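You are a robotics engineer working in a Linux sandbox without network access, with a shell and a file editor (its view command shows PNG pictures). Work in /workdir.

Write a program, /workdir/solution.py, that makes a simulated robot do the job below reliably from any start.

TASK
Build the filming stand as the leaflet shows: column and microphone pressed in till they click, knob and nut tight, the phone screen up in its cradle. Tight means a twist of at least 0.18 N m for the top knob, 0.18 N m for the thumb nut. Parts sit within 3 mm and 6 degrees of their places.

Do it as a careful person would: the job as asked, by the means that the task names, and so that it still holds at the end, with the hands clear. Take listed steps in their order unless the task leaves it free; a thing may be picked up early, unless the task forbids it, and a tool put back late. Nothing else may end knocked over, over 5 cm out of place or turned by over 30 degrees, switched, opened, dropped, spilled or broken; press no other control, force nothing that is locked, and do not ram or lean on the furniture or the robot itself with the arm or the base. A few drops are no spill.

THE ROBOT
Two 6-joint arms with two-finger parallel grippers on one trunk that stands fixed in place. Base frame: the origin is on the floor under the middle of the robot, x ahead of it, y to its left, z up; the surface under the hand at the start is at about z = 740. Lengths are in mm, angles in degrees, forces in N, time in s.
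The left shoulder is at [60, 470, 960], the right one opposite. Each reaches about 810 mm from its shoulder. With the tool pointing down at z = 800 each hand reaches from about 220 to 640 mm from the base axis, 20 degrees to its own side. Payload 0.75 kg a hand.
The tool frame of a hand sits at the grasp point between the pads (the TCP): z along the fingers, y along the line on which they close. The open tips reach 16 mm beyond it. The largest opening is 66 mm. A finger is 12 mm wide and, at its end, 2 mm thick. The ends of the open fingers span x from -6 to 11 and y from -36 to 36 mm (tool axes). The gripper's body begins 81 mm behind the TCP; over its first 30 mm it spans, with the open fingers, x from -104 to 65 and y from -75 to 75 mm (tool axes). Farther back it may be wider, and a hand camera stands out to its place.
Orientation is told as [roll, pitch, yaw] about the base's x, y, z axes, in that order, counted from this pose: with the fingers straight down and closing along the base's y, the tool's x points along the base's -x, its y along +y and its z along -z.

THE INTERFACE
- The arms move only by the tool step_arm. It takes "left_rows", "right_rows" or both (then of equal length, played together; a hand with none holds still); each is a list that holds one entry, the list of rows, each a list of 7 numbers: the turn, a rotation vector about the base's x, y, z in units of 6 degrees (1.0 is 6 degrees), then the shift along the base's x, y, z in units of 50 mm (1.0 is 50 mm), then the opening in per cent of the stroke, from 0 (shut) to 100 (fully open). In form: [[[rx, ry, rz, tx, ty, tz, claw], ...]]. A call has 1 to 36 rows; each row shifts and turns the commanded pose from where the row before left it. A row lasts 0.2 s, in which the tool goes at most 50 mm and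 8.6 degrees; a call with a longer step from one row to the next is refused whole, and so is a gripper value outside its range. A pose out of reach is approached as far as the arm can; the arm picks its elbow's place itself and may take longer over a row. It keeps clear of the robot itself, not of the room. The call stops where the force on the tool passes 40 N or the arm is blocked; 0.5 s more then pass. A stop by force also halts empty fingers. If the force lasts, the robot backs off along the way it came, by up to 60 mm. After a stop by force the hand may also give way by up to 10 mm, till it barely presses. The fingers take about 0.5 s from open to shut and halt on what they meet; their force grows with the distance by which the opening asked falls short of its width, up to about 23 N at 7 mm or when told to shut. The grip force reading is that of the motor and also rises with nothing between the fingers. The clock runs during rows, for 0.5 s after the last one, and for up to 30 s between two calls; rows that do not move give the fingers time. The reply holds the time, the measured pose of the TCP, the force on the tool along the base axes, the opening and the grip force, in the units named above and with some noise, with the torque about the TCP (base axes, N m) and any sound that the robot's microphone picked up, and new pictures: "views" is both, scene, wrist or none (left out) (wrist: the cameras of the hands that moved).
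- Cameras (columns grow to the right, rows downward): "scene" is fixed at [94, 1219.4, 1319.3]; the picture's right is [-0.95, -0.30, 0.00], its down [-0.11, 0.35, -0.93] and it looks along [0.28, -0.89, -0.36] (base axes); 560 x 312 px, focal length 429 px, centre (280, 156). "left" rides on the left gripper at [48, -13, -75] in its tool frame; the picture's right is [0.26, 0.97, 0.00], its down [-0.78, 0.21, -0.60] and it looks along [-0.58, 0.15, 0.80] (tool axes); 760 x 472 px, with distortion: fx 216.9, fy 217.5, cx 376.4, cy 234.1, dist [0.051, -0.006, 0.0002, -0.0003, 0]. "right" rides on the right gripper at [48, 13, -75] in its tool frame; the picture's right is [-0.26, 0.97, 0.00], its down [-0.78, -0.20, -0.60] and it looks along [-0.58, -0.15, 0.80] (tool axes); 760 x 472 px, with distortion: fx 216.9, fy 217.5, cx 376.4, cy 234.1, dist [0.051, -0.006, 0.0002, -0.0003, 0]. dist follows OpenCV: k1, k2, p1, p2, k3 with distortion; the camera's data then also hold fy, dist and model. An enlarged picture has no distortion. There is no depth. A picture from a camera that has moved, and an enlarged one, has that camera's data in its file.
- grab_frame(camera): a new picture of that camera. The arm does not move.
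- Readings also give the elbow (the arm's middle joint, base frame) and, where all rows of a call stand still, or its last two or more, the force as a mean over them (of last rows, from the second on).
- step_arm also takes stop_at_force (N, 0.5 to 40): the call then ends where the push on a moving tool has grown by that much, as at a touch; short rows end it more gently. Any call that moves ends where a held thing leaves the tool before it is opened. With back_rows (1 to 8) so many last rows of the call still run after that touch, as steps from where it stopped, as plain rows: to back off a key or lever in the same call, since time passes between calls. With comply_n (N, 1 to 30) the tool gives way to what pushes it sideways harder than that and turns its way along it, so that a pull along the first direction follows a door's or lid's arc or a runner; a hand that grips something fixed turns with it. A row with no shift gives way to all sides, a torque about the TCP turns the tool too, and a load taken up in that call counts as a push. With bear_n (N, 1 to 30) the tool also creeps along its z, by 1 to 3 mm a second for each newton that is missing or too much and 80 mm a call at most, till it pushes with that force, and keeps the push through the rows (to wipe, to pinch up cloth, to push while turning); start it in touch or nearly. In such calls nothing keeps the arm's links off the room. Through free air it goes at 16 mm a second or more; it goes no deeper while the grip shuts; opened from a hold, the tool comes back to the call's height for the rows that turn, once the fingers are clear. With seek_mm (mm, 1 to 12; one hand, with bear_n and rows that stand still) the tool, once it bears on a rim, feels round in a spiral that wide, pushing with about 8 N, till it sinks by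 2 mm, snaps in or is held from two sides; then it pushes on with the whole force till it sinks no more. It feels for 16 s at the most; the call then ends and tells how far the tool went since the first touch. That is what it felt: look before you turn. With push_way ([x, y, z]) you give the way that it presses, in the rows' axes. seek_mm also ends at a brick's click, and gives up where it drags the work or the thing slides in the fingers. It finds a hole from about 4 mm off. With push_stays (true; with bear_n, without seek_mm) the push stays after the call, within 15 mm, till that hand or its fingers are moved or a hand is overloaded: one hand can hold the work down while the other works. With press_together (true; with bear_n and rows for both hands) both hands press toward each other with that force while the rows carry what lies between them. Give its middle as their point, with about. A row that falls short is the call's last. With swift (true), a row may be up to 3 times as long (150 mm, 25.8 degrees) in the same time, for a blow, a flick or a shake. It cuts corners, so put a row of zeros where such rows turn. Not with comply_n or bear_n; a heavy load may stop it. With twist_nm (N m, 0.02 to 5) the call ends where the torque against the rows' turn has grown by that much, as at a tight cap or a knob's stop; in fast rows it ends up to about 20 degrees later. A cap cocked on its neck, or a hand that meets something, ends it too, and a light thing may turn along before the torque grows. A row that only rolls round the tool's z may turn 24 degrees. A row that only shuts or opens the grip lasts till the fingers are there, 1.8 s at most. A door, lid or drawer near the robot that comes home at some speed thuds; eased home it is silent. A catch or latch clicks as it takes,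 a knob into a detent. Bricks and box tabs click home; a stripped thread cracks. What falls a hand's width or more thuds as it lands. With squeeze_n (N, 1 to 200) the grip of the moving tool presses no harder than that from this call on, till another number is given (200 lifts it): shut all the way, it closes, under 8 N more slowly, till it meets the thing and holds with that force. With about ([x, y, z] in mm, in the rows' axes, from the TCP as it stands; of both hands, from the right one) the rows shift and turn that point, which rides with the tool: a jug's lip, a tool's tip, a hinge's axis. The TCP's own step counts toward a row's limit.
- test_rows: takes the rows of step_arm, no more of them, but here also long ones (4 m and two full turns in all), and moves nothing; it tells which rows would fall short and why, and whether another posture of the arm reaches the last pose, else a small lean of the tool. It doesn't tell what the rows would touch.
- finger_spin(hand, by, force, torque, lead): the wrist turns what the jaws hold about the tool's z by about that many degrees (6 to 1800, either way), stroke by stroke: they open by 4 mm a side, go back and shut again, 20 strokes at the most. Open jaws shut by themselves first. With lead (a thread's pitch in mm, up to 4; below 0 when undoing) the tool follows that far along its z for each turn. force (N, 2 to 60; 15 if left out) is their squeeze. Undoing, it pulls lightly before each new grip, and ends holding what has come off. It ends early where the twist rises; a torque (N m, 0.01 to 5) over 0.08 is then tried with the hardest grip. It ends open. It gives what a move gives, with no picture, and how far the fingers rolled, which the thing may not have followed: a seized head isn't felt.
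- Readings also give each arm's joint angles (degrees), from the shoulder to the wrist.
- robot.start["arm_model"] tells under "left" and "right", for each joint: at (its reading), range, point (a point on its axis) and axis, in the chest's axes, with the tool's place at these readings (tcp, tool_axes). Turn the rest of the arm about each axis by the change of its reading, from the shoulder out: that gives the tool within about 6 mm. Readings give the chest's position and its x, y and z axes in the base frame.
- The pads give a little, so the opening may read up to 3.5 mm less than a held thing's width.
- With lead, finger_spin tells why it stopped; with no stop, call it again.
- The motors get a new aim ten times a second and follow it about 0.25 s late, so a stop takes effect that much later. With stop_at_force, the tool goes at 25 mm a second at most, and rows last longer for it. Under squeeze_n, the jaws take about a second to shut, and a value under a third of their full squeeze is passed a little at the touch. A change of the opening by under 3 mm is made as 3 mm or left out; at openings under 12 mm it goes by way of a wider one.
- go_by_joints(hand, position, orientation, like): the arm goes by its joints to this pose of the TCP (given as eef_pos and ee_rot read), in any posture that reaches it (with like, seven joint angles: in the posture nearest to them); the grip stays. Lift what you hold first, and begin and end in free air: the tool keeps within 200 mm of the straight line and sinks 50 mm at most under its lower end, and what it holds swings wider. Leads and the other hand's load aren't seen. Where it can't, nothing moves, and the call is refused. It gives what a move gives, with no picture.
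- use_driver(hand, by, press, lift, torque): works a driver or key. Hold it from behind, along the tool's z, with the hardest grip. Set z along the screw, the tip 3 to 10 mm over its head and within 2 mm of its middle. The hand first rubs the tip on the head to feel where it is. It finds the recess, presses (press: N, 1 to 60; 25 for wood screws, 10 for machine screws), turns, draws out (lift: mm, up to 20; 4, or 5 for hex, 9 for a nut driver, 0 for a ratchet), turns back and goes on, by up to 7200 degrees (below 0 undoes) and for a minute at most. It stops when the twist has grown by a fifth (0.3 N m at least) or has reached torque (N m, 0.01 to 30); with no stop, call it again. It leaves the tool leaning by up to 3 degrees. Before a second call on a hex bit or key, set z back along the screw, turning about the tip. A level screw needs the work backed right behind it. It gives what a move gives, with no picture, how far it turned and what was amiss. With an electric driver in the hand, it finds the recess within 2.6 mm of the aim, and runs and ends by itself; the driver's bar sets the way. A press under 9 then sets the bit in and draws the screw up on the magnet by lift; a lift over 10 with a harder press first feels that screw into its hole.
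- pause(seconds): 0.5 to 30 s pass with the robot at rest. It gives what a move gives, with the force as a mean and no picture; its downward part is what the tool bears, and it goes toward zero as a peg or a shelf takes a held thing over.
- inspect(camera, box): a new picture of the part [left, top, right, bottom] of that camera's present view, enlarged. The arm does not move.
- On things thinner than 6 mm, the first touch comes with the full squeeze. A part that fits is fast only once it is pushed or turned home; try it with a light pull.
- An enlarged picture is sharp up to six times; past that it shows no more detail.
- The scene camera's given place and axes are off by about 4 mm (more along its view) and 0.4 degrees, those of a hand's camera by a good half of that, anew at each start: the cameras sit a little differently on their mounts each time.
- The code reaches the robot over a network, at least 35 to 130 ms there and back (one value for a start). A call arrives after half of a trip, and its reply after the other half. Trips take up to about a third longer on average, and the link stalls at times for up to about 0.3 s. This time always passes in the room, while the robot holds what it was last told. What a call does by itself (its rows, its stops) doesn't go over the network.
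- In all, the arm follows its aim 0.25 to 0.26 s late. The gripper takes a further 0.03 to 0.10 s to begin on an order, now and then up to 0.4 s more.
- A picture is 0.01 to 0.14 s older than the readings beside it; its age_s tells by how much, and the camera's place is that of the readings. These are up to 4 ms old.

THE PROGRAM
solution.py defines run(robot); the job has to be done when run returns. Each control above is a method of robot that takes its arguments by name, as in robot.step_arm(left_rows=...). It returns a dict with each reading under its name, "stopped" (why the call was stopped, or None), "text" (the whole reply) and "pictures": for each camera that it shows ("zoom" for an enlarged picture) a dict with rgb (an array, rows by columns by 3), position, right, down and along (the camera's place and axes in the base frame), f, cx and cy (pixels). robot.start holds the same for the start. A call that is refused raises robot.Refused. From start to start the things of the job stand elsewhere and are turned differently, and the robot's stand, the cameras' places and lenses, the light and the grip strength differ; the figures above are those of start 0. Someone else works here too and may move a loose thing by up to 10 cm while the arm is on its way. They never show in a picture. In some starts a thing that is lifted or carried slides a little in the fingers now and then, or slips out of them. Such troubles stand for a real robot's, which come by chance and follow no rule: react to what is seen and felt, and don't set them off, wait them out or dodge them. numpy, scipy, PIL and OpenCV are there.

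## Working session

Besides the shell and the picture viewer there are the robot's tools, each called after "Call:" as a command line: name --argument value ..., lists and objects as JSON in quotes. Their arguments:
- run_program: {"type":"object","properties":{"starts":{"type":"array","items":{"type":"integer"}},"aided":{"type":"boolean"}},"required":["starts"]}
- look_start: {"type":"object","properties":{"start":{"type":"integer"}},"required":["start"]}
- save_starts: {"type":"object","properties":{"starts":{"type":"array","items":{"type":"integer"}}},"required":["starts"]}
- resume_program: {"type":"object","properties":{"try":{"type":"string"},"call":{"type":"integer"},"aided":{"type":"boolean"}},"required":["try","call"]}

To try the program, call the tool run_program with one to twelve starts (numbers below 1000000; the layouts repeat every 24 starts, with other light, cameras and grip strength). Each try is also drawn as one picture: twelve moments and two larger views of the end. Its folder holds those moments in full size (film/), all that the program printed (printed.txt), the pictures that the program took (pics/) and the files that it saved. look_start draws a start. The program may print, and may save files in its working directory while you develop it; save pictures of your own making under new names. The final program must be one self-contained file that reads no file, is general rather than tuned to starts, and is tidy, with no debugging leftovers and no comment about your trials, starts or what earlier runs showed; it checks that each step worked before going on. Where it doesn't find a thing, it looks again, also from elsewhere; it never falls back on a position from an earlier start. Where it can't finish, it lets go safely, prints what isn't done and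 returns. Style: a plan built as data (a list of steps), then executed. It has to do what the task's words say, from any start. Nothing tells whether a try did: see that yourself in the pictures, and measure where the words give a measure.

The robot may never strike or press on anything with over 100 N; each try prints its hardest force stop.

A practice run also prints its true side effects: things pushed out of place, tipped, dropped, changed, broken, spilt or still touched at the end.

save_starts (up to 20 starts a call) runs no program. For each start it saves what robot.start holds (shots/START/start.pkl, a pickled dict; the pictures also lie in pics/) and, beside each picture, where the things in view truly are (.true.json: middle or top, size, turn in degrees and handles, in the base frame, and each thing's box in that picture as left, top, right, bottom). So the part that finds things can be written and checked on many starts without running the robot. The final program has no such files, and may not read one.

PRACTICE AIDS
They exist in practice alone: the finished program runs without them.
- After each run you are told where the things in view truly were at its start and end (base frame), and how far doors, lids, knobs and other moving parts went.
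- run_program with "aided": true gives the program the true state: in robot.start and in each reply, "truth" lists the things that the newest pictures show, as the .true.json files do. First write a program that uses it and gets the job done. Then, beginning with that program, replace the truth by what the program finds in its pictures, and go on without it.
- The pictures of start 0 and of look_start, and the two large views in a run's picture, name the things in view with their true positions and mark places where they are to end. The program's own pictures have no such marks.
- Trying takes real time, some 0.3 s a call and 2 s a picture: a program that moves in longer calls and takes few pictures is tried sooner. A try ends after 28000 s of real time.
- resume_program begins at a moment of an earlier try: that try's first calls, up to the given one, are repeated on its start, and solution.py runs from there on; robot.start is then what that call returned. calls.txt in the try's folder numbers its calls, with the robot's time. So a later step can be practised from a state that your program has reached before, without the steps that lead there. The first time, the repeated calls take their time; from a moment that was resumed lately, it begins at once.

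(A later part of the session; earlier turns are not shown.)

```bash
cd /workdir && cat src/a_geom.py src/b_parts.py
```

```text
import re
from contextlib import suppress
from dataclasses import dataclass
from functools import cache, cached_property

import cv2
import numpy as np
from scipy.optimize import minimize
from scipy.spatial import ConvexHull, cKDTree
from scipy.spatial.transform import Rotation

# ---------------------------------------------------------------------------
# Poses: 4x4 matrices, millimetres and degrees
# ---------------------------------------------------------------------------
X, Y, Z = np.eye(3)
DOWN = np.diag([-1.0, 1.0, -1.0, 1.0])


def unit(v):
    return np.asarray(v, float) / (np.linalg.norm(v, axis=-1, keepdims=True) + 1e-12)


def norm(v):
    return float(np.linalg.norm(v))


def turn(vector):
    """Rotation matrix of a rotation vector in degrees."""
    return cv2.Rodrigues(np.radians(np.asarray(vector, float)))[0]


def turn_of(T):
    return np.degrees(Rotation.from_matrix(T[..., :3, :3]).as_rotvec())


def pose(p=(0, 0, 0), R=None):
    T = np.eye(4)
    T[:3, 3] = p
    if R is not None:
        T[:3, :3] = R[:3, :3]
    return T


def spin(axis, angles):
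    """Poses turned about axis 0, 1 or 2 by one angle or by each of many."""
    i, j = (axis + 1) % 3, (axis + 2) % 3
    T = np.zeros(np.shape(angles) + (4, 4))
    T[..., axis, axis] = T[..., 3, 3] = 1
    T[..., i, i] = T[..., j, j] = np.cos(np.radians(angles))
    T[..., j, i] = np.sin(np.radians(angles))
    T[..., i, j] = -T[..., j, i]
    return T


def inv(T):
    result = T.copy()
    result[..., :3, :3] = np.swapaxes(T[..., :3, :3], -1, -2)
    result[..., :3, 3] = -(T[..., :3, :3] * T[..., :3, 3:]).sum(-2)
    return result


def apply(T, points):
    """One point or many, carried by one pose or by each of many."""
    points = np.asarray(points, float)
    place = T[..., :3, 3] if points.ndim == 1 else T[..., None, :3, 3]
    return points @ np.swapaxes(T[..., :3, :3], -1, -2) + place


def shifted(T, by):
    result = T + np.zeros(np.shape(by)[:-1] + (4, 4))
    result[..., :3, 3] += by
    return result


def nudged(T, step):
    """T shifted by step[:3] and turned about its own origin by step[3:] (outer axes)."""
    return pose(T[:3, 3] + step[:3], turn(step[3:]) @ T[:3, :3])


def gap(A, B):
    """The step that nudges A into B."""
    return np.concatenate([B[..., :3, 3] - A[..., :3, 3], turn_of(B @ inv(A))], -1)


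def between(A, B, count):
    """So many poses on the straight way from A to B, B included."""
    step = gap(A, B)
    return np.array([nudged(A, step * (i + 1) / count) for i in range(count)])


def yaw_of(T):
    return float(np.degrees(np.arctan2(T[1, 0] - T[0, 1], T[0, 0] + T[1, 1])))


def tilt_of(T):
    return float(np.degrees(np.arccos(np.clip(T[2, 2], -1, 1))))


def wrap(angle, period=360.0):
    return (angle + period / 2) % period - period / 2


def aimed(azimuth, tilt):
    """The tool leaning from straight down toward an azimuth, its camera underneath."""
    return spin(2, azimuth) @ spin(1, -np.asarray(tilt, float)) @ DOWN


# ---------------------------------------------------------------------------
# Shapes: convex solids (for hiding and collision) and the edges a camera sees
# ---------------------------------------------------------------------------
STEP, LINE = 0, 1


def rect(x0, x1, y0, y1, z):
    return [(x0, y0, z), (x1, y0, z), (x1, y1, z), (x0, y1, z)]


def square(width, z, x=0.0, y=0.0):
    return rect(x - width / 2, x + width / 2, y - width / 2, y + width / 2, z)


def circle(radius, z, x=0.0, y=0.0, n=24):
    a = np.arange(n) * 2 * np.pi / n
    return np.stack([x + radius * np.cos(a), y + radius * np.sin(a), np.full(n, float(z))], 1)


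class Shape:
    def __init__(self, spacing=1.0, halo=-0.35, berth=0.0):
        """spacing: of its edge points; halo: how much more than itself it hides; berth: the room it is given."""
        self.spacing, self.halo, self.berth = spacing, halo, berth
        self.corners, self.limbs = [], []
        self.points, self.tangents, self.kinds = np.zeros((0, 3)), np.zeros((0, 3)), np.zeros(0, int)

    def count(self, length):
        return max(2, int(length / self.spacing))

    def _edges(self, points, tangents, kind):
        self.points = np.vstack([self.points, points])
        self.tangents = np.vstack([self.tangents, np.broadcast_to(tangents, points.shape)])
        self.kinds = np.append(self.kinds, np.full(len(points), kind))

    def line(self, a, b, kind=STEP):
        a, b = np.array(a, float), np.array(b, float)
        length = norm(b - a)
        margin = min(0.25, 1.2 / length)
        self._edges(a + np.linspace(margin, 1 - margin, self.count(length))[:, None] * (b - a), unit(b - a), kind)
        return self

    def loop(self, corners, kind=STEP):
        for a, b in zip(corners, list(corners[1:]) + [corners[0]]):
            self.line(a, b, kind)
        return self

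    def ring(self, radius, z, x=0.0, y=0.0):
        rim = circle(1, 0, n=max(20, self.count(6.3 * radius)))
        self._edges(rim * radius + (x, y, z), np.cross(Z, rim), STEP)
        return self

    def solid(self, corners):
        self.corners.append(np.array(corners, float))
        return self

    def prism(self, bottom, top, foot=True):
        self.solid(list(bottom) + list(top)).loop(top)
        for a, b in zip(bottom, top):
            self.line(a, b)
        return self.loop(bottom) if foot else self

    def box(self, x0, x1, y0, y1, z0, z1, foot=True):
        return self.prism(rect(x0, x1, y0, y1, z0), rect(x0, x1, y0, y1, z1), foot)

    def post(self, width, z0, z1, x=0.0, y=0.0, foot=True):
        return self.prism(square(width, z0, x, y), square(width, z1, x, y), foot)

    def lathe(self, profile, rings=(), x=0.0, y=0.0):
        """A convex turned body; profile holds (radius, z), rings the entries that are sharp edges."""
        self.solid(np.vstack([circle(r, z, x, y, 12) for r, z in profile]))
        self.limbs += [(x, y, *a, *b) for a, b in zip(profile, profile[1:]) if abs(b[1] - a[1]) > 0.3]
        for i in rings:
            self.ring(*profile[i], x, y)
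        return self

    def rod(self, radius, z0, z1, x=0.0, y=0.0, rings=(0, 1)):
        return self.lathe([(radius, z0), (radius, z1)], rings, x, y)

    @cached_property
    def planes(self):
        """For each solid: its faces (n, d with n.x + d < 0 inside), its middle and its half size."""
        result = []
        for corners in self.corners:
            low, high = corners.min(0), corners.max(0)
            box = np.hstack([np.vstack([np.eye(3), -np.eye(3)]), np.concatenate([-high, low])[:, None]])
            faces = np.unique(np.round(np.vstack([ConvexHull(corners).equations, box]), 4) + 0.0, axis=0)
            result.append((faces, (low + high) / 2, (high - low) / 2))
        return result

    @cached_property
    def hull(self):
        corners = np.vstack(self.corners)
        return corners[ConvexHull(corners).vertices]

    @cached_property
    def middle(self):
        return (self.hull.min(0) + self.hull.max(0)) / 2

    @cached_property
    def radius(self):
        return np.linalg.norm(self.hull - self.middle, axis=1).max()

    @cached_property
    def skin(self):
        """Points all over the surface, the corners and edges first."""
        spacing, edges, faces = np.clip(self.radius / 10, 3.5, 25), [], []
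        for corners in self.corners:
            for a, b, c in corners[ConvexHull(corners).simplices]:
                n = int(2 * max(norm(a - b), norm(b - c), norm(c - a)) / spacing) + 1
                i, j = np.nonzero(np.add.outer(np.arange(n + 1), np.arange(n + 1)) <= n)
                points = (np.outer(i, a) + np.outer(j, b) + np.outer(n - i - j, c)) / n
                edges.append(points[i * j * (n - i - j) == 0])
                faces.append(points)
        points = np.vstack(self.corners + edges + faces)
        tree, covered, kept = cKDTree(points), np.zeros(len(points), bool), []
        for i in range(len(points)):
            if not covered[i]:
                kept.append(i)
                covered[tree.query_ball_point(points[i], 0.9 * spacing)] = True
        return np.vstack([points[kept], self.hull])

    def outline(self, eye):
        """Edge points, tangents and kinds for an eye at this place in the shape's own frame."""
        points, tangents, kinds = [self.points], [self.tangents], [self.kinds]
        for x, y, r0, z0, r1, z1 in self.limbs:
            slope = (r1 - r0) / (z1 - z0)
            cosine = (r0 + slope * (eye[2] - z0)) / (np.hypot(eye[0] - x, eye[1] - y) + 1e-9)
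            if abs(cosine) >= 1:
                continue
            share = np.linspace(0.12, 0.88, self.count(1.5 * np.hypot(r1 - r0, z1 - z0)))[:, None]
            for side in (-1, 1):
                a = np.arctan2(eye[1] - y, eye[0] - x) + side * np.arccos(cosine)
                p0, p1 = (np.array([x + r * np.cos(a), y + r * np.sin(a), z]) for r, z in ((r0, z0), (r1, z1)))
                points.append(p0 + share * (p1 - p0))
                tangents.append(np.tile(unit(p1 - p0), (len(share), 1)))
                kinds.append(np.full(len(share), STEP))
        return np.vstack(points), np.vstack(tangents), np.concatenate(kinds)

    def hides(self, points, eye, grow):
        """Which of the points (own frame) lie behind or in a solid that is grown by so much."""
        hidden = np.zeros(len(points), bool)
        ray = eye - points
        square_length = (ray ** 2).sum(1)
        for faces, middle, half in self.planes:
            along = np.clip(((middle - points) * ray).sum(1) / square_length, 0, 1)
            miss = ((points + along[:, None] * ray - middle) ** 2).sum(1)
            near = np.flatnonzero((miss < (norm(half) + max(grow, 0)) ** 2) & ~hidden)
            if len(near):
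                height = points[near] @ faces[:, :3].T + faces[:, 3] - grow
                rate = ray[near] @ faces[:, :3].T + 1e-9
                cross = -height / rate
                enter = np.where(rate < 0, cross, 0).max(1)
                leave = np.where(rate > 0, cross, 1).min(1)
                hidden[near] = np.maximum(enter, 0) < np.minimum(leave, 1)
        return hidden

    def distance(self, points, cap):
        """About how far each point (own frame) lies outside the solids, cap at the most."""
        result = np.full(points.shape[:-1], float(cap))
        for faces, middle, half in self.planes:
            offset = np.abs(points - middle) - half
            near = (offset[..., 0] < cap) & (offset[..., 1] < cap) & (offset[..., 2] < cap)
            if near.any():
                result[near] = np.minimum(result[near], (faces[:, :3] @ points[near].T + faces[:, 3:]).max(0))
        return result


def clearance(movers, obstacles, cap):
    """How near shapes come to the obstacles (cap at the most); movers holds each shape with its many poses."""
    result = np.full(len(movers[0][1]), float(cap))
    middles = np.array([apply(poses, shape.middle) for shape, poses in movers])
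    sizes = np.array([shape.radius + shape.berth for shape, _ in movers])[:, None]
    for body in obstacles:
        back, other = inv(body.world), body.shape
        bounds = other.distance(apply(back, middles), 400) - sizes - other.berth
        for (shape, poses), bound in zip(movers, bounds):
            near, berth = bound < result, shape.berth + other.berth
            if near.any():
                if shape.radius < other.radius:
                    distance = other.distance(apply(back @ poses[near], shape.skin), cap + berth)
                else:
                    distance = shape.distance(apply(inv(back @ poses[near]), other.skin), cap + berth)
                result[near] = np.minimum(result[near], distance.min(1) - berth)
    return result
# ---------------------------------------------------------------------------
# The things of the job. The world frame lies in the middle of the mat's top, x away from the robot.
# A part's frame is upright and unturned when the part is built in; its origin is under its (main) hole.
# ---------------------------------------------------------------------------
MAT_HALF = np.array([150.0, 400.0])
MAT_HEIGHT, TABLE_LEVEL = 746.0, -6.0
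COLUMN_AT, MIC_AT = np.array([55.1, 0.0]), np.array([55.1, -61.9])
LAMP_HOLE, BOOM_STUD, CRADLE_AT = np.array([-53.7, 95.8]), 55.2, -89.8


def mat_shape(grid):
    shape = Shape(2.0).loop(rect(-149.8, 149.8, -399.8, 399.8, 0))
    for x in range(-130, 131, 20) if grid else ():
        shape.line((x, -380, 0), (x, 380, 0), LINE)
    for y in range(-380, 381, 20) if grid else ():
        shape.line((-130, y, 0), (130, y, 0), LINE)
    return shape


def base_shape():
    return (Shape().post(169, 0, 11.7, foot=False).loop(rect(-76.1, 22.1, -72.9, 72.9, 11.8), LINE)
            .post(39.4, 11.7, 41.6, *COLUMN_AT).loop(square(20.3, 41.6, *COLUMN_AT))
            .post(23.5, 11.7, 29.6, *MIC_AT).ring(3.1, 29.6, *MIC_AT))


def column_shape():
    return (Shape().prism(square(17.1, 0), square(20.1, 1.5)).post(20.1, 1.5, 27.6, foot=False)
            .post(29.5, 27.6, 33.4).post(20.1, 33.4, 193.2, foot=False)
            .prism(square(20.1, 193.2), square(16, 195.4), foot=False)
            .lathe([(3.86, 195.4), (3.86, 216.6), (3.0, 217.7)], [2]))


def mic_shape():
    return (Shape().rod(2.9, 0, 13.8, rings=[0]).rod(6.85, 13.8, 43.6, rings=[0])
            .lathe([(7.2, 43.6), (11.3, 47.9), (11.3, 65.5), (8.2, 70.6), (2.5, 73.8)], [0]))


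def spacer_shape(height):
    return Shape().post(29.6, 0, height - 0.4).loop(square(20.6, height - 0.4))


def yoke_shape():
    shape = Shape().solid(rect(-17, 17, -76, 76, 0) + rect(-17, 17, -76, 76, 15.6)).loop(square(20.2, 15.6))
    corners = [(17, -116.9), (17, 116.9), (-74.9, 116.9), (-74.9, 75.1), (-17, 75.1), (-17, -75.1), (-74.9, -75.1),
               (-74.9, -116.9)]
    for z in (0.1, 15.6):
        shape.loop([(x, y, z) for x, y in corners])
    for x, y in corners:
        shape.line((x, y, 0), (x, y, 15.6))
    for side in (-1, 1):
        arm = (-74.9, 17, side * 75.1, side * 116.9)
        shape.solid(rect(*arm, 0) + rect(*arm, 15.6)).ring(14.8, 15.6, LAMP_HOLE[0], side * LAMP_HOLE[1])
    return shape


def boom_shape():
    shape = Shape().box(-114.6, 75, -15.8, 15.8, 0.1, 15.6).loop(square(20.2, 15.6))
    shape.lathe([(3.86, 15.6), (3.86, 55), (3.0, 56)], [0, 2], BOOM_STUD)
    for x in (CRADLE_AT - 14, CRADLE_AT + 14):
        shape.rod(3.8, 15.6, 21.5, x, rings=[0])
    return shape


def disc_shape(radius, height, hole):
    return Shape().rod(radius, 0, height).ring(hole, height)


def knob_shape():
    return Shape().lathe([(15.7, 0.3), (15.7, 17.1), (12.6, 21.0), (7, 23.1), (1, 23.8)], [0, 1])


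def nut_shape():
    return Shape().rod(8.7, 0, 3.6, rings=[0]).rod(12.75, 3.6, 15.9).ring(4.1, 15.9)


def lamp_shape():
    return (Shape().rod(14.5, 0, 23.7, rings=[0]).rod(20, 23.7, 28.9)
            .lathe([(17, 28.9), (17, 43.6), (14.8, 45.9)]).ring(4.9, 46.2))


def cradle_shape():
    shape = Shape().solid(rect(-28.7, 28.7, -60, 60, 0) + rect(-28.7, 28.7, -60, 60, 7.8))
    wall = [(-31.5, 31), (-31.5, 62.4), (31.5, 62.4), (31.5, 31), (28.8, 31), (28.8, 59.8), (-28.8, 59.8), (-28.8, 31)]
    for side in (-1, 1):
        for z in (0.1, 7.8):
            shape.line((side * 28.7, -31, z), (side * 28.7, 31, z))
        shape.ring(4.2, 7.8, side * 14).loop(rect(-20, 20, side * 31, side * 52.5, 7.8))
        shape.loop([(x, side * y, 14.7) for x, y in wall])
        for x, y in wall[:4]:
            shape.line((x, side * y, 0), (x, side * y, 14.7))
        for (x0, y0), (x1, y1) in zip(wall[:3], wall[1:4]):
            shape.line((x0, side * y0, 0.1), (x1, side * y1, 0.1))
        for x0, x1, y0 in ((-31.5, -28.8, 31), (28.8, 31.5, 31), (-31.5, 31.5, 59.8)):
            shape.solid(rect(x0, x1, side * y0, side * 62.4, 0) + rect(x0, x1, side * y0, side * 62.4, 14.7))
    return shape


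def phone_shape():
    shape = Shape().box(-27.6, 27.6, -58.5, 58.5, 0.6, 8.4).ring(4.2, 8.7, 0, -49.5)
    return shape.line((-26, -40.2, 8.7), (26, -40.2, 8.7)).line((-26, 52.7, 8.7), (26, 52.7, 8.7))


def slab(x0, x1, y0, y1, z0, z1, **options):
    return Shape(**options).solid(rect(x0, x1, y0, y1, z0) + rect(x0, x1, y0, y1, z1))


SHAPES = {
    "base": base_shape(), "column": column_shape(), "microphone": mic_shape(),
    "short spacer": spacer_shape(55), "long spacer": spacer_shape(75), "yoke": yoke_shape(), "boom": boom_shape(),
    "washer": disc_shape(15, 9, 4.25), "weight": disc_shape(21, 11.9, 4.1), "knob": knob_shape(), "nut": nut_shape(),
    "lamp": lamp_shape(), "cradle": cradle_shape(), "phone": phone_shape(),
    "column rest": Shape().post(44, 0, 32).loop(square(21.4, 32)),
    "microphone rest": Shape().post(26, 0, 18).ring(3.5, 18),
}


# The gripper in its tool frame. A finger's frame lies on its gripping face; side is +1 or -1 along y.
def finger_shape(side):
    tip = [(-1.3, 0, 15.8), (8.5, 0, 15.8), (-1.3, 2.5, 15.8), (8.5, 2.5, 15.8)]
    knee = [(-19, 4.5, -38), (18.5, 4.5, -38), (-19, 16, -38), (18.5, 22, -38)]
    heel = [(-25, 6, -54), (26, 6, -48), (26, 24, -48), (26, 6, -56), (26, 24, -56), (-22, 20, -54)]
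    root = [(x, y, -79) for x in (-21, 21) for y in (7, 27)]
    shape = Shape(halo=1.8)
    for corners in (tip + knee, knee + heel + root):
        shape.solid([(x, side * y, z) for x, y, z in corners])
    return shape


def palm_shape(side):
    shape = Shape(halo=2.0, berth=4)
    for x0, x1, y0, y1, z0, z1 in ((-22, 22, -75, 75, -104, -79), (20, 34, -35, 35, -104, -79),
                                   (-39, 22, -23, 23, -215, -104), (-66, -38, -15, 15, -136, -104)):
        shape.solid(rect(x0, x1, y0, y1, z0) + rect(x0, x1, y0, y1, z1))
    shape.solid([(x, y, z) for x, z in ((-108, -116), (-99, -88), (-58, -108), (-69, -139)) for y in (-23, 23)])
    return shape.solid([(x, side * y, z) for x, z in ((44, -84), (54, -70), (67, -80), (58, -94), (34, -92))
                        for y in (4, 26)])


FOREARM_SHAPE = slab(-30, 320, -28, 28, -26, 26, halo=2.0, berth=12)
UPPER_ARM_SHAPE = slab(-25, 85, -35, 35, 0, 330, halo=2.0, berth=12)

# What the arms keep clear of: the table, the room that the leaflet may take, and the robot's own stand (its frame)
TABLE_SHAPE = slab(-190, 600, -700, 700, -60, TABLE_LEVEL).solid(
    rect(-150, 150, -400, 400, -60) + rect(-150, 150, -400, 400, 0))
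LEAFLET_SHAPE = Shape().solid(rect(168, 420, -260, 410, 0) + rect(292, 420, -260, 410, 275))
STAND_SHAPE = slab(-300, 175, -620, 620, 600, 833).rod(95, 833, 910, 60, 470).rod(95, 833, 910, 60, -470)
UNSEEN_SHAPE = slab(-200, 250, -480, 480, 0, 230)

# A part's paints from its foot up (each reaches to that height), the turn about its z that changes nothing,
# and the ways in which it can rest (tilts about its x and y), the usual one first
KINDS = {
    "base": ({"dark": 99}, 360, [(0, 0)]),
    "yoke": ({"pale": 99}, 360, [(0, 0), (180, 0)]),
    "boom": ({"orange": 15.7, "pale": 99}, 360, [(0, 0), (90, 0), (-90, 0)]),
    "cradle": ({"dark": 99}, 180, [(0, 0), (180, 0)]),
    "phone": ({"pale": 99}, 360, [(0, 0)]),
    "column rest": ({"wood": 99}, 90, [(0, 0)]),
    "column": ({"pale": 999}, 90, [(0, 91.7)]),
    "lamp": ({"dark": 23.7, "pale": 99}, 0, [(0, 0), (0, 77), (0, 101), (0, 180)]),
    "long spacer": ({"dark": 99}, 90, [(0, 0), (0, 90)]),
    "short spacer": ({"orange": 99}, 90, [(0, 0), (0, 90)]),
    "microphone rest": ({"wood": 99}, 90, [(0, 0)]),
    "microphone": ({"pale": 13.8, "dark": 43.6, "red": 99}, 0, [(0, 83)]),
    "weight": ({"pale": 99}, 0, [(0, 0), (0, 90)]),
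    "knob": ({"dark": 99}, 0, [(0, 0), (0, 90), (0, 170)]),
    "washer": ({"pale": 99}, 0, [(0, 0), (0, 90)]),
    "nut": ({"brass": 99}, 0, [(0, 0), (0, 180), (0, 90)]),
}
```

```bash
cd /workdir && cat src/c_vision.py src/d_kin.py
```

```text
# ---------------------------------------------------------------------------
# Vision: shapes are fitted to the edges in one or more pictures
# ---------------------------------------------------------------------------
class Body:
    """A rigid thing with a pose T in its parent's frame (the base frame if it has none)."""

    def __init__(self, name, shape, T=None, parent=None):
        self.name, self.shape, self.parent = name, shape, parent
        self.T, self.doubt = np.eye(4) if T is None else T, None

    @property
    def world(self):
        return self.T if self.parent is None else self.parent.world @ self.T

    @property
    def place(self):
        return self.world[:3, 3]

    def chain(self):
        return [self] + (self.parent.chain() if self.parent else [])

    def attach(self, parent):
        self.T = self.world if parent is None else inv(parent.world) @ self.world
        self.parent = parent


def hidden_from(eye, points, bodies):
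    result = np.zeros(len(points), bool)
    for body in bodies:
        if body.shape.corners and not result.all():
            back = inv(body.world)
            result[~result] = body.shape.hides(apply(back, points[~result]), apply(back, eye), body.shape.halo)
    return result


class View:
    """A picture, taken by a camera body whose axes are right, down and along."""

    def __init__(self, picture, camera):
        self.camera, self.rgb = camera, picture["rgb"]
        self.f = np.array([picture["f"], picture.get("fy", picture["f"])], float)
        self.centre = np.array([picture["cx"], picture["cy"]], float)
        self.k = np.array(picture.get("dist", np.zeros(5)), float)
        self.size = np.array(self.rgb.shape[1::-1])
        self.blinders, self.paints, self._levels = [], None, {}

    def level(self, blur):
        if blur not in self._levels:
            self._levels[blur] = cv2.GaussianBlur(np.log(self.rgb.astype(np.float32) + 25), (0, 0), 0.7 * blur)
        return self._levels[blur]

    def pixels(self, local):
        """Pixels of points in the camera's frame; those far outside the field go off the picture."""
        flat = local[..., :2] / np.maximum(local[..., 2:], 1e-3)
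        r2 = np.minimum((flat ** 2).sum(-1, keepdims=True), 5.0)
        return flat * (1 + self.k[0] * r2 + self.k[1] * r2 ** 2) * self.f + self.centre

    def project(self, points):
        return self.pixels(apply(inv(self.camera.world), points))

    def rays(self, uv):
        flat = cv2.undistortPoints((uv - self.centre) / self.f, np.eye(3), self.k)[:, 0]
        return np.hstack([flat, np.ones((len(flat), 1))]) @ self.camera.world[:3, :3].T

    def ground(self, uv):
        """Where the pixels' rays meet the level of the mat."""
        rays, eye = self.rays(uv), self.camera.place
        return eye - rays * (eye[2] / np.minimum(rays[:, 2:], -0.02))

    def inside(self, uv, margin=2.0):
        return ((uv > margin) & (uv < self.size - 1 - margin)).all(-1)

    def sample(self, image, uv):
        uv = uv.astype(np.float32)
        return cv2.remap(image, uv[..., 0], uv[..., 1], cv2.INTER_LINEAR, borderMode=cv2.BORDER_REPLICATE)

    def hidden(self, points, bodies):
        return hidden_from(self.camera.place, points, bodies + self.blinders)

    def edges(self, body, hiders, spacing=4.0):
        """The body's edge points that should show: own-frame points, tangents, kinds."""
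        T = body.world
        points, tangents, kinds = body.shape.outline(apply(inv(T), self.camera.place))
        to_camera = inv(self.camera.world) @ T
        local = apply(to_camera, points)
        uv = self.pixels(local)
        pace = np.linalg.norm(self.pixels(local + 0.1 * tangents @ to_camera[:3, :3].T) - uv, axis=1) * 10
        keep = np.flatnonzero(self.inside(uv, 4) & (local[:, 2] > 15) & (pace * local[:, 2] > 0.2 * self.f[0]))
        travelled = np.floor(np.cumsum(pace[keep] * body.shape.spacing) / spacing)
        keep = keep[np.diff(travelled, prepend=-1) > 0]
        keep = keep[~self.hidden(apply(T, points[keep]), [body] + [b for b in hiders if b is not body])]
        return points[keep], tangents[keep], kinds[keep]

    def normals(self, body, points, tangents):
        to_camera = inv(self.camera.world) @ body.world
        local = apply(to_camera, points)
        uv = self.pixels(local)
        way = unit(self.pixels(local + 0.1 * tangents @ to_camera[:3, :3].T) - uv)
        return uv, np.stack([-way[:, 1], way[:, 0]], 1), local[:, 2]

    def response(self, uv, normal, kind, stride, reach):
        """How much of an edge (or a bright line) lies at each of 2 * reach + 1 strides along the normals."""
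        offsets = np.arange(-reach - 2, reach + 3)[None, :, None] * stride
        along = np.stack([normal[:, 1], -normal[:, 0]], 1)[:, None] * min(stride, 2.0)
        track = uv[:, None] + offsets * normal[:, None]
        image = self.level(2 ** int(max(0, np.round(np.log2(stride)))))
        profile = sum(self.sample(image, track + k * along) for k in (-2, -1, 0, 1, 2)) / 5
        if kind == LINE:
            grey = profile.mean(2)
            return 3 * np.maximum(np.minimum(grey[:, 2:-2] - grey[:, :-4], grey[:, 2:-2] - grey[:, 4:]), 0), profile
        change = profile[:, 3:-1] - profile[:, 1:-3]
        grey = change.mean(2, keepdims=True)
        return np.sqrt(grey[..., 0] ** 2 + 3 * ((change - grey) ** 2).mean(2)), profile


class Trace:
    """Where a view shows edges near those of a body as it is now believed to lie."""
    REACH, PEAKS = 9, 4

    def __init__(self, view, body, edges, kind, radius):
        self.view, self.body = view, body
        self.points, self.tangents = edges
        uv, self.normal, depth = view.normals(body, *edges)
        self.scale = view.f[0] / depth
        scale = np.median(self.scale)
        self.radius = radius * scale
        self.stride = max(0.8, self.radius / self.REACH, (0.45 if kind == LINE else 0.12) * scale)
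        response, _ = view.response(uv, self.normal, kind, self.stride, self.REACH)
        left, mid, right = response[:, :-2], response[:, 1:-1], response[:, 2:]
        strength = np.where((mid > left) & (mid >= right), mid, 0)
        best = np.argsort(-strength, axis=1)[:, :self.PEAKS]
        exact = best + 1 - self.REACH + np.take_along_axis(
            0.5 * (left - right) / np.minimum(left - 2 * mid + right, -1e-9), best, 1).clip(-0.5, 0.5)
        self.strength = np.take_along_axis(strength, best, 1)
        self.trust = self.strength ** 2 / (self.strength ** 2 + 0.04 ** 2)
        self.marks = (uv * self.normal).sum(1)[:, None] + exact * self.stride
        self.grain = np.hypot(0.4 * self.stride, 0.15 * self.scale)

    def misses(self):
        world = apply(self.body.world, self.points)
        uv = self.view.project(world)
        return world, uv, self.marks - (uv * self.normal).sum(1)[:, None]

    def matched(self):
        """For each point, whether a clear edge lies on it."""
        close = np.abs(self.misses()[2]) < 2 * self.grain[:, None]
        return (close & (self.strength > 0.03)).any(1)

    def equations(self, width, nodes):
        world, uv, miss = self.misses()
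        sigma = np.maximum(width * self.radius, self.grain)[:, None]
        likely = self.trust * (0.05 + np.minimum(self.strength, 0.3)) * np.exp(-0.5 * (miss / sigma) ** 2)
        share = likely / (likely.sum(1, keepdims=True) + 0.015)
        weight = share.sum(1)
        mean = (share * miss).sum(1) / (weight + 1e-9)
        slope = np.stack([((self.view.project(world + 0.01 * axis) - uv) * self.normal).sum(1) * 100
                          for axis in (X, Y, Z)], 1)
        J = np.zeros((len(world), 6 * len(nodes)))
        for sign, chain in ((1, self.body.chain()), (-1, self.view.camera.chain())):
            for i, node in enumerate(nodes):
                if node in chain:
                    axes = node.parent.world[:3, :3] if node.parent else np.eye(3)
                    J[:, 6 * i:6 * i + 3] += sign * slope @ axes
                    J[:, 6 * i + 3:6 * i + 6] += sign * np.radians(np.cross(world - node.place, slope)) @ axes
        return J, mean, weight / (6 * self.grain * sigma[:, 0])


def traces_of(views, bodies, hiders, radius):
    traces = []
    for view in views:
        for body in bodies:
            points, tangents, kinds = view.edges(body, hiders)
            for kind in (STEP, LINE):
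                chosen = kinds == kind
                if chosen.sum() >= 3:
                    traces.append(Trace(view, body, (points[chosen], tangents[chosen]), kind, radius))
    return traces


def fit(views, bodies, free, hiders, radii=(4, 2, 1), priors=None):
    """Moves the free bodies ({body: six standard deviations}) till the bodies' edges lie on the pictures' edges.

    radii: how far from where they are believed to be (mm) edges are sought, round by round.
    Returns for each body the share and the number of its points that found an edge; a free body's doubt becomes
    the covariance of its pose."""
    nodes = list(free)
    means = [(priors or {}).get(node, node.T).copy() for node in nodes]
    stiffness = 1 / np.concatenate([np.asarray(free[node], float) for node in nodes] or [[]]) ** 2
    traces = []
    for radius in radii:
        traces = traces_of(views, bodies, hiders, radius)
        for width in (0.5, 0.4, 0.3, 0.2, 0.15, 0.1) if nodes else ():
            H = np.diag(stiffness)
            g = stiffness * np.concatenate([gap(node.T, mean) for node, mean in zip(nodes, means)])
            for trace in traces:
                J, miss, weight = trace.equations(width, nodes)
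                H += J.T @ (J * weight[:, None])
                g += J.T @ (miss * weight)
            spread = np.linalg.inv(H)
            for i, (node, step) in enumerate(zip(nodes, (spread @ g).reshape(-1, 6))):
                node.T, node.doubt = nudged(node.T, step), spread[6 * i:6 * i + 6, 6 * i:6 * i + 6]
    found = {body: np.concatenate([t.matched() for t in traces if t.body is body] or [[]]) for body in bodies}
    return {body: (float(hits.mean()) if len(hits) else 0.0, int(hits.sum())) for body, hits in found.items()}
# ---------------------------------------------------------------------------
# Kinematics of one arm, from its shoulder: waist, shoulder, elbow, forearm roll, wrist pitch, wrist roll
# ---------------------------------------------------------------------------
UPPER_ARM, FOREARM, HAND = np.array([60.0, 0.0, 300.0]), 300.0, 199.7
JOINT_AXES, JOINT_OFFSETS = (2, 1, 1, 0, 1, 0), (0 * X, 0 * X, UPPER_ARM, 0 * X, FOREARM * X, 0 * X)
TOOL = pose(HAND * X, spin(1, 90))
JOINT_LOW = np.array([-120, -80, 26, -160, 14, -167])
JOINT_HIGH = np.array([120, 66, 168, 160, 108, 167])


def frames(q):
    """The frames of the six joints, then that of the tool, for one posture or many."""
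    angles = np.asarray(q, float) - (0, 0, 90, 0, 0, 0)
    T, result = np.eye(4), []
    for i, (axis, offset) in enumerate(zip(JOINT_AXES, JOINT_OFFSETS)):
        T = T @ shifted(spin(axis, angles[..., i]), offset)
        result.append(T)
    return result + [T @ TOOL]


def tool_pose(q):
    return frames(q)[-1]


def jacobian(q):
    """The tool's step (mm, degrees) for a degree of each joint."""
    *joints, tool = frames(q)
    axes = np.array([T[:3, axis] for T, axis in zip(joints, JOINT_AXES)])
    levers = tool[:3, 3] - np.array([T[:3, 3] for T in joints])
    return np.vstack([np.radians(np.cross(axes, levers)).T, axes.T])


def joints_for(T):
    """Joint angles that put the tool at T (NaN out of reach), elbow up and wrist bent forward."""
    wrist = T[..., :3, 3] - HAND * T[..., :3, 2]
    upper, span = norm(UPPER_ARM), np.linalg.norm(wrist, axis=-1)
    span = np.where((span > 60) & (span < upper + FOREARM), span, np.nan)
    rise = np.arcsin(wrist[..., 2] / span)
    lean = 90 - np.degrees(rise + np.arccos((upper ** 2 + span ** 2 - FOREARM ** 2) / (2 * upper * span)))
    droop = np.degrees(np.arccos((FOREARM ** 2 + span ** 2 - upper ** 2) / (2 * FOREARM * span)) - rise)
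    waist = np.degrees(np.arctan2(wrist[..., 1], wrist[..., 0]))
    shoulder = lean - np.degrees(np.arctan2(UPPER_ARM[0], UPPER_ARM[2]))
    W = spin(1, -droop) @ spin(2, -waist) @ T @ spin(1, -90)
    roll, pitch, twirl = np.degrees([np.arctan2(W[..., 1, 0], -W[..., 2, 0]), np.arccos(W[..., 0, 0].clip(-1, 1)),
                                     np.arctan2(W[..., 0, 1], W[..., 0, 2])])
    return np.stack([waist, shoulder, droop + 90 - shoulder, roll, pitch, twirl], -1)


def leeway(q):
    """How many degrees the joints keep from their limits (below 0 beyond them or out of reach)."""
    return np.nan_to_num(np.minimum(q - JOINT_LOW, JOINT_HIGH - q).min(-1), nan=-99.0)
```

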